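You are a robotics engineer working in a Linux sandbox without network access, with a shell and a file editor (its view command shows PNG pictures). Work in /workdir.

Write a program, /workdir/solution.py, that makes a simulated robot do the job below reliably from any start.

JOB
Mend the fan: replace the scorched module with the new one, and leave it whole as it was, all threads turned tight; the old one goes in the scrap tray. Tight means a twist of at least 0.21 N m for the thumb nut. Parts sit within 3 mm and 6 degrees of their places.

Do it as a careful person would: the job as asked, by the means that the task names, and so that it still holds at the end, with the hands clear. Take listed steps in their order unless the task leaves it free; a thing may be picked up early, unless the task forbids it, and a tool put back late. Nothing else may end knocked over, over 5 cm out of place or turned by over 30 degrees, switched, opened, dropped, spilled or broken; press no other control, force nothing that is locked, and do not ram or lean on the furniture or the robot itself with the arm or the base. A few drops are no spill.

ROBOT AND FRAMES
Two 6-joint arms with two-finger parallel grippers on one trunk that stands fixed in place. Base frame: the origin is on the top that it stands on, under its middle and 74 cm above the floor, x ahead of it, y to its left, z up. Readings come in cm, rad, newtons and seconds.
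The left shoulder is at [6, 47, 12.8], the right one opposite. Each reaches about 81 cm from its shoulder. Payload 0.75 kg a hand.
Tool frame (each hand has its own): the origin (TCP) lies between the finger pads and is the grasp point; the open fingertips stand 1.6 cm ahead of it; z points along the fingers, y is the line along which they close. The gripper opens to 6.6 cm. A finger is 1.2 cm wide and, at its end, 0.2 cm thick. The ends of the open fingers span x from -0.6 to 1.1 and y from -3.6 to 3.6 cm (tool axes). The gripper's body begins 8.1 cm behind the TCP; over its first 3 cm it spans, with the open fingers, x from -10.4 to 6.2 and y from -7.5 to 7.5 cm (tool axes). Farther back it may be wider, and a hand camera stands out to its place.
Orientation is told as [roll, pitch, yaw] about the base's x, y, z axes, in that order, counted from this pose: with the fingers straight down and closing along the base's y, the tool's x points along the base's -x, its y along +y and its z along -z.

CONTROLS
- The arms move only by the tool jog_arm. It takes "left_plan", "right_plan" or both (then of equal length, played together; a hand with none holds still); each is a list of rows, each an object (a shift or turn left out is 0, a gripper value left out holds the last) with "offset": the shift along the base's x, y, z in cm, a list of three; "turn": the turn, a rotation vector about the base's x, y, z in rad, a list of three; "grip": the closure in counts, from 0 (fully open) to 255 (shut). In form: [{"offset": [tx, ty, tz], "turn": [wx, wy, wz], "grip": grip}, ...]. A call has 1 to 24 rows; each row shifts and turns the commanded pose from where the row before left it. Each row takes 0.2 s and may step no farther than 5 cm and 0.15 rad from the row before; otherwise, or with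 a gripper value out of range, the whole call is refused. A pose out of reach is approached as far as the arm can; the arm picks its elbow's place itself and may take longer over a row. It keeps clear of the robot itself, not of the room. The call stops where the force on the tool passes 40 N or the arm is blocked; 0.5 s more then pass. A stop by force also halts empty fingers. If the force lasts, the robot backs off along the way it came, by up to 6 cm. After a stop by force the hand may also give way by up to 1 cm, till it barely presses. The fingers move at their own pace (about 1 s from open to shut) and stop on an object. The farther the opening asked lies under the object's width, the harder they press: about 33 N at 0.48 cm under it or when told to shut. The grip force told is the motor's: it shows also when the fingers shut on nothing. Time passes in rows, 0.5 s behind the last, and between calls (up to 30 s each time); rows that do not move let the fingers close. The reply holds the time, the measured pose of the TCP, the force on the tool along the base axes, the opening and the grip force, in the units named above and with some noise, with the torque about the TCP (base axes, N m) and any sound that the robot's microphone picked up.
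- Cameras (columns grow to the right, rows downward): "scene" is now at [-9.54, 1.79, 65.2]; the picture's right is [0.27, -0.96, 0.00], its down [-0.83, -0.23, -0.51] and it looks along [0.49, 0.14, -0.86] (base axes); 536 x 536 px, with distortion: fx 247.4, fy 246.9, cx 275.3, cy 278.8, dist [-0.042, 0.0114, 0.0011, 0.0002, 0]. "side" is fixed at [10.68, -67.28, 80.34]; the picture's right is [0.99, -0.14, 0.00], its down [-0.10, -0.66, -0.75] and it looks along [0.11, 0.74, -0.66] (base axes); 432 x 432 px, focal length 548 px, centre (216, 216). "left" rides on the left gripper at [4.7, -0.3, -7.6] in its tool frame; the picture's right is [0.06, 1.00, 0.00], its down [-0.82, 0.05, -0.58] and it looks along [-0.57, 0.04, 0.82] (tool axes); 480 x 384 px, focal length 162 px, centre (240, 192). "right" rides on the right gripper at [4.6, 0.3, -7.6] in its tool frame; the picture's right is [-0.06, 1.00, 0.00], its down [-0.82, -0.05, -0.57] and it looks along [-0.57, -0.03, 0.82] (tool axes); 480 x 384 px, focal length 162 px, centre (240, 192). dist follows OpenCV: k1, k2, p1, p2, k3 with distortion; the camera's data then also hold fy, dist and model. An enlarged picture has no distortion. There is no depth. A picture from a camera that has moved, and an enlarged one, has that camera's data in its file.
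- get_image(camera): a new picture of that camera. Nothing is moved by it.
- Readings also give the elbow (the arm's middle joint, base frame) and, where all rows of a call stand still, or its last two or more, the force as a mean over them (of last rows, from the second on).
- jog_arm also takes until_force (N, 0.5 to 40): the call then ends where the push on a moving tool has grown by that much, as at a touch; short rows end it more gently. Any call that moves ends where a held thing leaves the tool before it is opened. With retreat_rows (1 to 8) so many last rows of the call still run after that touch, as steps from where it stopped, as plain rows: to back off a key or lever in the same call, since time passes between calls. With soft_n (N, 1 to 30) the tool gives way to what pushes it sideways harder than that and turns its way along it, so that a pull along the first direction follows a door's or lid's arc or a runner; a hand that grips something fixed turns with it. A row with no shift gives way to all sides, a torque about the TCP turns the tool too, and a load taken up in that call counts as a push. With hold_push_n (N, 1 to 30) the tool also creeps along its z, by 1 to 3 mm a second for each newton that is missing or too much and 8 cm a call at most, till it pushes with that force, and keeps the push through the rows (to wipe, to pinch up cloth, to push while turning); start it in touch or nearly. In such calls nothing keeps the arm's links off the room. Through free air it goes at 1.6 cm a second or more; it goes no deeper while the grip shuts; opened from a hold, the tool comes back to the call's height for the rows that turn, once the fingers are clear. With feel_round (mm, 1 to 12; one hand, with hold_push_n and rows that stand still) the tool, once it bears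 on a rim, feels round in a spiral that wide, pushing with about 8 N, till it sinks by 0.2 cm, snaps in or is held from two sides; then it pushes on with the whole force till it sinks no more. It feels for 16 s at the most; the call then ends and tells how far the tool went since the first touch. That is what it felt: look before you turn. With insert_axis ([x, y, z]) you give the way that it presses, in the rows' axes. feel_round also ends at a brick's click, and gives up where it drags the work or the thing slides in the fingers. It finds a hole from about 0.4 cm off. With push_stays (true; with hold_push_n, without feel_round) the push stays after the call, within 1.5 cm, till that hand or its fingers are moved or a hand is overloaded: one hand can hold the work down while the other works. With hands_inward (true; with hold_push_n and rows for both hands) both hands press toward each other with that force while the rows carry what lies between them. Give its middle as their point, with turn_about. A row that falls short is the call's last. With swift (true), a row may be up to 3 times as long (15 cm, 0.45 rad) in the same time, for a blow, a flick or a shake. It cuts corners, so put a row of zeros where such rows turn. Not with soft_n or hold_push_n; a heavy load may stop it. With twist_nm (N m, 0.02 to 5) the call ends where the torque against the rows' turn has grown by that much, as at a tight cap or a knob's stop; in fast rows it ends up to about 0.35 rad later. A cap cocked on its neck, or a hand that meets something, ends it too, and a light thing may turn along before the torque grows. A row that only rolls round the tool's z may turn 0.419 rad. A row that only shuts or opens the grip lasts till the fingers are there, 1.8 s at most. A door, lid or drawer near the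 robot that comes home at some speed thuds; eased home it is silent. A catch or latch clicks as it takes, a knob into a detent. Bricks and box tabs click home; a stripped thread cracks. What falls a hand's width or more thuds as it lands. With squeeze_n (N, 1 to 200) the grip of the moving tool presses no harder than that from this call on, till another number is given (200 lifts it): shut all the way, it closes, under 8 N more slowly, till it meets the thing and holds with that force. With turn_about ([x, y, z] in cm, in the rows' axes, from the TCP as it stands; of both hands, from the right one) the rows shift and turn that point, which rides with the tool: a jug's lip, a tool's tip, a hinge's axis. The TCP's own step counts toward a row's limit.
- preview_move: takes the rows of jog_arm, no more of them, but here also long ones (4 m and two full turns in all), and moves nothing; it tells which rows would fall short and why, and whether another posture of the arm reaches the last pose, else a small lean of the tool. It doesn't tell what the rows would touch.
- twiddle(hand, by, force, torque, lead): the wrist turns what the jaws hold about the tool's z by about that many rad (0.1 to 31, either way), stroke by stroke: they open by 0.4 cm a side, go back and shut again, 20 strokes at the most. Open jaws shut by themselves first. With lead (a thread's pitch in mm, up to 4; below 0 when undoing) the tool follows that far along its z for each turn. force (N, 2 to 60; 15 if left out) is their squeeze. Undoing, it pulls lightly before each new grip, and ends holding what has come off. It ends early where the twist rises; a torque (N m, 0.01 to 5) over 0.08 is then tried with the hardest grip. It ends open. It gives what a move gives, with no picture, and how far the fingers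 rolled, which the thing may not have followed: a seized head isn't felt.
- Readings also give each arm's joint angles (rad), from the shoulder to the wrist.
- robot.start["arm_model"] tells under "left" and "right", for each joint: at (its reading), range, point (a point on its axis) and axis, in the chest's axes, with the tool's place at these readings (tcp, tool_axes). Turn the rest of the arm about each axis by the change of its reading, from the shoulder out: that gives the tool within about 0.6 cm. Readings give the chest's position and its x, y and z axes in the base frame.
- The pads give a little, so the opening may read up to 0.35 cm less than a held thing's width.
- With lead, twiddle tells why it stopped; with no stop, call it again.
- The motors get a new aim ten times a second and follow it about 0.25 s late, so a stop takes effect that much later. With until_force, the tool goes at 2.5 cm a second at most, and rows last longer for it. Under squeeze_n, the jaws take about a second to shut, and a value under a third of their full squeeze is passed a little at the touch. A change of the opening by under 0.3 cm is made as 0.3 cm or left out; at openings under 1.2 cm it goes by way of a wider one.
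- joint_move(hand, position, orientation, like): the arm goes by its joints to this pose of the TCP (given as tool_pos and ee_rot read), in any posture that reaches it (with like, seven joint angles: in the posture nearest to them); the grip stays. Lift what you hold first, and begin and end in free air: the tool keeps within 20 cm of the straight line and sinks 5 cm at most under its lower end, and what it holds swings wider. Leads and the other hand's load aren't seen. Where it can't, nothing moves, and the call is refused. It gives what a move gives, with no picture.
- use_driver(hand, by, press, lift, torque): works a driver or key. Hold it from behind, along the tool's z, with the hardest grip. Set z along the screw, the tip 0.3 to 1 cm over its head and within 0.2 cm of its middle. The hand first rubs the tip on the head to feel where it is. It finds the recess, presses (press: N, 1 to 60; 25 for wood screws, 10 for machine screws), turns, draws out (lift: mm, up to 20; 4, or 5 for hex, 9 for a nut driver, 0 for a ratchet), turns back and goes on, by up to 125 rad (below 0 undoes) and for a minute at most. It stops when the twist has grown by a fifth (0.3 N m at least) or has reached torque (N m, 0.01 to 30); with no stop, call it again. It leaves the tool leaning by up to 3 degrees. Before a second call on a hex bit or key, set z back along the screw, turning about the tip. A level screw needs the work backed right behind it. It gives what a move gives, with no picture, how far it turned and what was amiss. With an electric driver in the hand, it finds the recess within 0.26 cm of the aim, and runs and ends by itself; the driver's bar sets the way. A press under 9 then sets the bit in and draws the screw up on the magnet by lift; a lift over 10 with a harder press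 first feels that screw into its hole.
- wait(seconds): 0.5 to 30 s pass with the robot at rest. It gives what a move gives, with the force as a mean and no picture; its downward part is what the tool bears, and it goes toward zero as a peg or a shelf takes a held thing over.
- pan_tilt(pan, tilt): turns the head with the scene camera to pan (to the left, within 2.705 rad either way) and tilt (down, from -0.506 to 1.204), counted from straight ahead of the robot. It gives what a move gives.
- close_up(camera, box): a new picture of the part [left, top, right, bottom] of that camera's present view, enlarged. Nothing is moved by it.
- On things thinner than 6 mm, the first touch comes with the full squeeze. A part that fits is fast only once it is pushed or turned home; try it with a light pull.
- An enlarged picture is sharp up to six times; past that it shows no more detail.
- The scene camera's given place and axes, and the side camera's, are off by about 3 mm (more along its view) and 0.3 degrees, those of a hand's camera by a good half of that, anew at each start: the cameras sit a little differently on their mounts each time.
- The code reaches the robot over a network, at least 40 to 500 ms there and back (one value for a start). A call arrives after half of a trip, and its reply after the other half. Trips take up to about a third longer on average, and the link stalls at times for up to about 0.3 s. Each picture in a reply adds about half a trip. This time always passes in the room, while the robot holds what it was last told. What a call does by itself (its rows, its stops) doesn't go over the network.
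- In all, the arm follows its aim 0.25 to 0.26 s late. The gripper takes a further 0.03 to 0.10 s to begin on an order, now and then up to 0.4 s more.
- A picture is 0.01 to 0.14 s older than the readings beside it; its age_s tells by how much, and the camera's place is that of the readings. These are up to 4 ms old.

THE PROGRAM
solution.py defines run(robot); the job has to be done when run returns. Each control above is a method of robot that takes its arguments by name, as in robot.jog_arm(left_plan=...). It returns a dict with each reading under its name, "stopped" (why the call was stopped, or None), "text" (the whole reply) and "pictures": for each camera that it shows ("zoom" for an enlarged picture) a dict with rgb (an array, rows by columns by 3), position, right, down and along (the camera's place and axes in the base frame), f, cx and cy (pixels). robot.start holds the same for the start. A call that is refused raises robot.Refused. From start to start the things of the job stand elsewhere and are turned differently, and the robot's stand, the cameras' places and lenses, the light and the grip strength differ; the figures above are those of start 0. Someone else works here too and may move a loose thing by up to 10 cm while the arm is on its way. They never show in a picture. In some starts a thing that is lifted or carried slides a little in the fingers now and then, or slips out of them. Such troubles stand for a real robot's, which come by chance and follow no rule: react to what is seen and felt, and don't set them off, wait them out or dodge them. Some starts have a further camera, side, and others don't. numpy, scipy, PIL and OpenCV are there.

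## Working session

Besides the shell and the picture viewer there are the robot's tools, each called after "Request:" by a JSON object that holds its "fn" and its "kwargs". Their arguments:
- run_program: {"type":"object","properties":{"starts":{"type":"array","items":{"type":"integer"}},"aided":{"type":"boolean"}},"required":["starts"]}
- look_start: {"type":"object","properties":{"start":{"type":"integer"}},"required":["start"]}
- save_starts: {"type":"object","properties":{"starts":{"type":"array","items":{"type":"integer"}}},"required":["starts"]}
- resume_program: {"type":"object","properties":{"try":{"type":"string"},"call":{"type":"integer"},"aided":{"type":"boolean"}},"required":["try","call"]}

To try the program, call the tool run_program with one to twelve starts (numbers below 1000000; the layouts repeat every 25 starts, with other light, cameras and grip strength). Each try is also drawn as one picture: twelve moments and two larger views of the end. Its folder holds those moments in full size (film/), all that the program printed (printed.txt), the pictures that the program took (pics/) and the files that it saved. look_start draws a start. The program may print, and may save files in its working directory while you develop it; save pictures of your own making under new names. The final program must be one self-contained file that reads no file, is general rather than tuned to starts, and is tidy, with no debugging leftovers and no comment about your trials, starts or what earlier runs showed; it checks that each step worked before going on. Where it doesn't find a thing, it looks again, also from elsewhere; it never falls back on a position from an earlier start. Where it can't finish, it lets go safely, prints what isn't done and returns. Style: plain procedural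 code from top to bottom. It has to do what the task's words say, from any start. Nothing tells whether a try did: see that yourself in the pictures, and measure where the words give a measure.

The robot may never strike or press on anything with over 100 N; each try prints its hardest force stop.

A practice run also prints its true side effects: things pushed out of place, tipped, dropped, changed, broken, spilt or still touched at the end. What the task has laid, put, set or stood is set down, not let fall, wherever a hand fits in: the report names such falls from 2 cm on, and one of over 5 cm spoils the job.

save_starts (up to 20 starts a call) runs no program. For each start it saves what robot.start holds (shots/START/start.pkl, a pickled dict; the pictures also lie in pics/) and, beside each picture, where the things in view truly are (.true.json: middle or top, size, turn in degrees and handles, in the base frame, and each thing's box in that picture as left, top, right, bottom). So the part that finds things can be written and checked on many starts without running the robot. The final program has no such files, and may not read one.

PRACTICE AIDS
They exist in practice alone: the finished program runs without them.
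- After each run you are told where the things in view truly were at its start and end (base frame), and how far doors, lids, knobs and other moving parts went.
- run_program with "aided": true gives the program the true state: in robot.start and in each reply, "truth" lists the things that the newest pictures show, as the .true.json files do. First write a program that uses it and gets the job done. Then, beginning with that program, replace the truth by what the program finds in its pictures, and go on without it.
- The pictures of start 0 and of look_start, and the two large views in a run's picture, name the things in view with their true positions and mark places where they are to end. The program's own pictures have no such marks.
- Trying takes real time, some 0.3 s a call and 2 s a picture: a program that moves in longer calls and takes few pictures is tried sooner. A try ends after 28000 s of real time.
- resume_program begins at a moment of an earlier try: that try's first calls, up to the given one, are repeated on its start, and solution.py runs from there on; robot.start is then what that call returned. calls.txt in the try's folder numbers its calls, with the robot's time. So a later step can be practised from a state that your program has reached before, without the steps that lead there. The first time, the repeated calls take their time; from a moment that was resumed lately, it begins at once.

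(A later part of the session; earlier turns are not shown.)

```bash
cd /workdir; ls; cat mk.sh; echo ------; cat lib0.py; echo ------; cat kin0.py; echo ------; cat vis0.py; echo ------; cat lib1.py; echo -----; cat exp.py; nproc; free -g
```

```text
exp.py
kin0.py
lib0.py
lib1.py
mk.sh
mont.py
pics
runs
shots
solution.py
start0
summ.py
t1.py
t2.py
t3.py
t4.py
t5.py
tile.py
v
vis0.py
cat lib0.py kin0.py vis0.py lib1.py exp.py > solution.py
------
import numpy as np, cv2, pickle
from scipy.spatial.transform import Rotation as Rot
R0=np.diag([-1.,1,-1])
S={}
def note(r):
    if 'left_tool_pos' in r: S['r']=r
    if r.get('truth'): 
        for t in r['truth']: S.setdefault('T',{})[t['name']]=t
    return r
def pose(h):
    r=S['r']
    return np.array(r[h+'_tool_pos'],float), Rot.from_euler('xyz',r[h+'_ee_rot']).as_matrix()@R0
def down(yaw): return Rot.from_euler('z',yaw).as_matrix()@R0
def rows(d,w,step=3.,turn=.14,grip=None):
    n=max(1,int(np.ceil(max(np.linalg.norm(d)/step,np.linalg.norm(w)/turn))))
    o=[{'offset':[float(a) for a in d/n],'turn':[float(a) for a in w/n]} for _ in range(n)]
    if grip is not None:o[0]['grip']=int(grip)
    return o
def show(tag,h):
    r=S['r']
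    print(tag,'t',r['t'],r[h+'_tool_pos'],r[h+'_ee_rot'],'F',r[h+'_contact_force'],'T',r[h+'_wrist_torque'],'w',r[h+'_grip_width'],r[h+'_grasp_force'],r['stopped'])
def jog(robot,h,pl,**k):
    for i in range(0,len(pl),24):
        r=note(robot.jog_arm(**{h+'_plan':pl[i:i+24]},**k))
        if r['stopped']:break
    return r
def goto(robot,h,p,R,n=1,**k):
    for i in range(n):
        p0,Rc=pose(h)
        jog(robot,h,rows(np.array(p)-p0,Rot.from_matrix(R@Rc.T).as_rotvec()),**k)
        show('goto',h)

def proj(c,P):
    d=np.atleast_2d(P)-c['position']
    z=d@c['along']
    return np.c_[c['cx']+c['f']*(d@c['right'])/z,c['cy']+c['f']*(d@c['down'])/z]
LOG=[]
def zoom(robot,cam,box,tag=''):
    r=note(robot.close_up(camera=cam,box=[float(b) for b in box]))
    p=r['pictures']['zoom']
    LOG.append(dict(tag=tag,cam=cam,pic=p,r={k:v for k,v in S['r'].items() if k!='pictures'},T=dict(S.get('T',{})),box=box))
    return p
def handcam(h):
    p,R=pose(h); m=S['mount'][h]
    return dict(position=p+R@m[0],right=R@m[1],down=R@m[2],along=R@m[3],f=m[4],cx=240,cy=192)
def init(robot):
    note(robot.start); S['mount']={}
    for h in ('left','right'):
        p,R=pose(h); c=robot.start['pictures'][h] if h in robot.start['pictures'] else robot.get_image(camera=h)['pictures'][h]
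        S['mount'][h]=(R.T@(c['position']-p),R.T@c['right'],R.T@c['down'],R.T@c['along'],c['f'])
def zoom_at(robot,h,P,m=12,tag=''):
    u=proj(handcam(h),P); lo=u.min(0)-m; hi=u.max(0)+m
    c=(lo+hi)/2; w=max(hi[0]-lo[0],(hi[1]-lo[1])*1.25,80); s=np.array([w,w*.8])/2
    c=np.clip(c,s,np.array([480,384])-s)
    return zoom(robot,h,[*(c-s),*(c+s)],tag)
def dump(): pickle.dump(LOG,open('log.pkl','wb'))
------
import numpy as np
from scipy.spatial.transform import Rotation as Rot
R0=np.diag([-1.,1,-1])
def arm(m,chest):
    k=[0,1,3,4,5,6]; ax=np.array(m['axis'],float)[k]; ax/=np.linalg.norm(ax,axis=1)[:,None]
    u,_,v=np.linalg.svd(np.array(m['tool_axes']).T)
    return dict(at=np.array(m['at'])[k],pt=np.array(m['point'])[k]+chest,ax=ax,tcp=np.array(m['tcp'])+chest,R=u@v,rng=np.array(m['range'])[k])
def fk(a,q):
    Q=np.eye(3);t=np.zeros(3);P=[];A=[]
    for p,x,d in zip(a['pt'],a['ax'],q-a['at']):
        P.append(Q@p+t);A.append(Q@x)
        M=Rot.from_rotvec(x*d).as_matrix(); t=t+Q@(p-M@p); Q=Q@M
    p=Q@a['tcp']+t; P=np.array(P);A=np.array(A)
    return p,Q@a['R'],np.vstack([np.cross(A,p-P).T,A.T])
def ik(a,p,R,q):
    q=np.array(q,float)
    for i in range(30):
        p0,Rc,J=fk(a,q); e=np.r_[p-p0,Rot.from_matrix(R@Rc.T).as_rotvec()]
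        d=np.linalg.solve(J,e); q+=d*min(1,.4/max(np.abs(d).max(),1e-9))
        if np.abs(d).max()<1e-6:break
    return q
------
import numpy as np, cv2, pickle
from scipy.spatial.transform import Rotation as Rot
from scipy.ndimage import map_coordinates
from scipy.optimize import least_squares
def camR(c): 
    M=np.array([c['right'],c['down'],c['along']],float); u,_,v=np.linalg.svd(M); return u@v
def proj(c,P):
    d=(np.atleast_2d(P)-c['position'])@camR(c).T
    return np.c_[c['cx']+c['f']*d[:,0]/d[:,2],c['cy']+c['f']*d[:,1]/d[:,2]]
def ray(c,u):
    u=np.atleast_2d(u).astype(float)
    return np.c_[(u[:,0]-c['cx'])/c['f'],(u[:,1]-c['cy'])/c['f'],np.ones(len(u))]@camR(c)
def onplane(c,u,z):
    d=ray(c,u); return c['position']+d*((z-c['position'][2])/d[:,2])[:,None]
def Rz(a): return Rot.from_euler('z',a).as_matrix()
def topview(c,centre,yaw,z,half,s=50):
    g=(np.arange(int(2*half*s))+.5)/s-half
    X,Y=np.meshgrid(g,-g)
    P=np.c_[X.ravel(),Y.ravel(),np.full(X.size,z)]@Rz(yaw).T+[centre[0],centre[1],0]
    u=proj(c,P).astype(np.float32)-.5
    return cv2.remap(c['rgb'],u[:,0].reshape(X.shape),u[:,1].reshape(X.shape),cv2.INTER_CUBIC)
def load(f):
    import json
    from PIL import Image
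    c=json.load(open(f[:-4]+'.json'))
    for k in('position','right','down','along'):c[k]=np.array(c[k])
    c['rgb']=np.array(Image.open(f).convert('RGB')); return c

def seg(a,b,step=.25,trim=.1):
    a,b=np.array(a,float),np.array(b,float); L=np.linalg.norm(b-a); t=(b-a)/L
    s=np.linspace(trim,L-trim,max(2,int((L-2*trim)/step)+1))
    return np.c_[a+s[:,None]*t,np.tile(t,(len(s),1))]
def rect(hx,hy,z,step=.25,trim=.1):
    c=[(hx,hy,z),(-hx,hy,z),(-hx,-hy,z),(hx,-hy,z)]
    return np.vstack([seg(c[i],c[(i+1)%4],step,trim) for i in range(4)])
def ngon(r,z,n=12,ph=0,step=.25):
    a=ph+np.arange(n+1)*2*np.pi/n; c=np.c_[r*np.cos(a),r*np.sin(a),np.full(n+1,z)]
    return np.vstack([seg(c[i],c[i+1],step,.12) for i in range(n)])
def ring(r,z,n=24):
    a=np.arange(n)*2*np.pi/n
    return np.c_[r*np.cos(a),r*np.sin(a),np.full(n,z),-np.sin(a),np.cos(a),np.zeros(n)]
def hidden(P,eye,boxes):
    h=np.zeros(len(P),bool); d=eye-P; d[np.abs(d)<1e-9]=1e-9
    for lo,hi in boxes:
        a=(np.array(lo)-P)/d; b=(np.array(hi)-P)/d
        t0=np.minimum(a,b).max(1); t1=np.maximum(a,b).min(1)
        h|=(t1>np.maximum(t0,0)+1e-3)&(t0<1)
    return h
def moved(c,x,pivot):
    Q=Rot.from_rotvec(x[3:6]).as_matrix(); o=dict(c)
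    o['position']=Q@(c['position']-pivot)+pivot+x[:3]
    for k in('right','down','along'):o[k]=Q@c[k]
    return o
def prep(c,s=1.):
    return cv2.GaussianBlur(np.sqrt(c['rgb'].astype(np.float32)+4),(0,0),s)
def search(c,img,E,rng):
    u=proj(c,E[:,:3]); t=proj(c,E[:,:3]+.01*E[:,3:6])-u; t/=np.linalg.norm(t,axis=1)[:,None]
    n=np.c_[-t[:,1],t[:,0]]; s=np.arange(-rng-1,rng+1.01,.5)
    prof=0
    for a in(-3,-1.5,0,1.5,3):
        q=(u[:,None]+a*t[:,None]+s[None,:,None]*n[:,None]-.5).astype(np.float32)
        prof=prof+cv2.remap(img,q[...,0],q[...,1],cv2.INTER_LINEAR,borderMode=cv2.BORDER_REPLICATE)/5
    g=np.linalg.norm(prof[:,2:]-prof[:,:-2],axis=2); s=s[1:-1]
    w=g*np.exp(-.5*(s/rng)**2)
    pk=(g[:,1:-1]>=g[:,:-2])&(g[:,1:-1]>g[:,2:]); k=np.argmax(w[:,1:-1]*pk,1)+1; i=np.arange(len(u))
    a,b,d=g[i,k-1],g[i,k],g[i,k+1]; off=s[k]+.25*(a-d)/np.minimum(a-2*b+d,-1e-6)
    H,W=img.shape[:2]
    ok=pk.any(1)&(b>.12)&(u[:,0]>4)&(u[:,0]<W-4)&(u[:,1]>4)&(u[:,1]<H-4)
    return u+np.clip(off,-rng,rng)[:,None]*n,n,ok,b
def draw(c,E,q=None,ok=None,k=2):
    im=cv2.resize((255*(c['rgb']/255.)**.7).astype(np.uint8),None,fx=k,fy=k,interpolation=cv2.INTER_CUBIC)
    for p in proj(c,E[:,:3]): cv2.circle(im,tuple(int(a) for a in np.round(p*k-.5)),1,(0,255,0),-1)
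    if q is not None:
        for p in q[ok]: cv2.circle(im,tuple(int(a) for a in np.round(p*k-.5)),0,(255,0,0),-1)
    return im
def nutblob(c):
    hsv=cv2.cvtColor(c['rgb'],cv2.COLOR_RGB2HSV)
    m=((hsv[...,0]>10)&(hsv[...,0]<30)&(hsv[...,1]>110)&(hsv[...,2]>50)).astype(np.uint8)
    cs,_=cv2.findContours(m,cv2.RETR_EXTERNAL,cv2.CHAIN_APPROX_NONE)
    best=max(cs,key=lambda k:cv2.contourArea(k)*(cv2.contourArea(k)/(1+np.pi*cv2.minEnclosingCircle(k)[1]**2))**3)
    M=cv2.moments(best); return np.array([M['m10']/M['m00'],M['m01']/M['m00']])+.5,np.sqrt(M['m00']/np.pi)
def inframe(c,xy,yaw):
    Q=Rz(-yaw); o=dict(c); o['position']=Q@(c['position']-[xy[0],xy[1],0])
    for k in('right','down','along'):o[k]=Q@c[k]
    return o
------
BOX=[((-2.68,-2.18,5.5),(2.68,2.18,11.2)),((-1.45,-1.45,11.25),(1.45,1.45,12.7)),((-1.2,-4.3,8),(1.2,-2,10.4)),((-7.6,-5.6,7.8),(7.6,-4.3,10.4))]
def fitfan(pic,xy,yaw,h):
    piv=np.array([0,0,12.8])
    c=inframe(pic,xy,yaw); c0=c
    u,r=nutblob(c); p=onplane(c,u,12.6)[0]
    c=moved(c,np.r_[-p[0],-p[1],0,0,0,0],piv)
    img=prep(c); E=np.vstack([rect(6.2,4.2,.62,.3,1.5),rect(2.7,2.2,11.25,.15),ring(1.53,12.72,40)]); E=E[~hidden(E[:,:3],c['position'],BOX)]
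    for rng in(20,14,10,6,4,3,2):
        q,n,ok,b=search(c,img,E,rng)
        f=lambda x:(((proj(moved(c,x,piv),E[:,:3])-q)*n).sum(1))[ok]
        s=least_squares(f,np.zeros(6),loss='cauchy',f_scale=max(rng/5,.5)); c=moved(c,s.x,piv)
    W=Rz(yaw); Q=W@camR(c).T@camR(c0)@W.T
    t=W@c['position']+[xy[0],xy[1],0]-Q@pic['position']
    S['E']=(Q,t); p,R=pose(h)
    print('fit rot',np.round(np.degrees(Rot.from_matrix(Q).as_rotvec()),2),'tcp err',np.round(Q@p+t-p,2),'true tcp',np.round(Q@p+t,2),'z',np.round((Q@R)[:,2],3),'res %.2f'%np.median(np.abs(s.fun)))
def aim(robot,h,p,R,n=2,**k):
    Q,t=S['E']; goto(robot,h,Q.T@(np.array(p)-t),Q.T@R,n,**k)
def tr(*names):
    for n in names or ('stove fan foot','stove fan head','thumb nut'):
        t=S['T'].get(n)
        if t: print('   ',n,t['centre'],t['yaw'],t['tilt'],t['foot_top_z'])
def extra(r):
    print('   >>',[l for l in r['text'].split('\n') if not l.startswith(('left_','right_','chest','head pan','t:'))])
def scene(robot,P,w=60,cam='scene'):
    c=robot.start['pictures'].get(cam) or robot.get_image(camera=cam)['pictures'][cam]
    u=proj(c,np.array(P,float))[0]
    return zoom(robot,cam,[u[0]-w,u[1]-w,u[0]+w,u[1]+w])
def q6(h): return S['r'][h+'_joint angles'][6]
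def cmdz(robot,h):
    a=arm(robot.start['arm_model'][h],np.array(robot.start['chest position']))
    ax=fk(a,np.array(S['r'][h+'_joint angles'])[[0,1,3,4,5,6]])[2][3:,1]
    return Rot.from_rotvec(-.011*ax).apply(pose(h)[1][:,2])
def rollrows(z,ang):
    n=int(np.ceil(abs(ang)/.41)); return [{'turn':list(z*ang/n)} for _ in range(n)]
def count(w): return int(np.clip(255*(1-w/6.61),0,255))
def fine(robot,h,p,R,tol=.06,n=8):
    for i in range(n):
        p0,Rc=pose(h); e=np.array(p)-p0; w=Rot.from_matrix(R@Rc.T).as_rotvec()
        if np.hypot(*e[:2])<tol and abs(e[2])<.12 and np.linalg.norm(w)<.012:break
        jog(robot,h,rows(e,w,step=1.5))
    print('fine',i,np.round(pose(h)[0]-p,2),np.round(w,3))
def fanbox(n,yaw): return np.array([[x,y,0] for x in(-6.2,6.2) for y in(-4.2,4.2)]+[[x,y,13] for x in(-2.5,2.5) for y in(-2.5,2.5)])@Rz(yaw).T+n
-----
def run(robot):
    init(robot)
    h='left'
    z=cmdz(robot,h)
    jog(robot,h,[{'offset':[0,0,.8]}]+rollrows(z,-np.pi*5/6)); fine(robot,h,np.array([31.15,17.9,13.45]),pose(h)[1])
    jog(robot,h,[{'grip':255}],squeeze_n=200); show('grip',h)
    def rel():
        zoom(robot,h,[130,60,350,236]); T=S['T']; print('   foot',T['stove fan foot']['centre'],T['stove fan foot']['yaw'],'nut rel',T['thumb nut']['yaw']-T['stove fan foot']['yaw'],T['thumb nut']['centre'][2],'q6',q6(h))
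    jog(robot,h,[{'turn':list(-z*.1)}]*6); show('loose',h); rel()
    r=jog(robot,h,[{'offset':[0,0,0]}]*10,hold_push_n=15); show('press',h); extra(r)
    for tw in(.1,.2,.3,.4,.5,.7,.9):
        r=jog(robot,h,[{'turn':list(z*.04)}]*24,hold_push_n=15,twist_nm=tw); show('tw %.1f'%tw,h); rel()
        if 'sound' in r['text']: extra(r)
        r=jog(robot,h,[{'turn':list(-z*.03)}]*2); show(' back',h)
2
               total        used        free      shared  buff/cache   available
Mem:               3           0           3           0           0           3
Swap:              0           0           0
```

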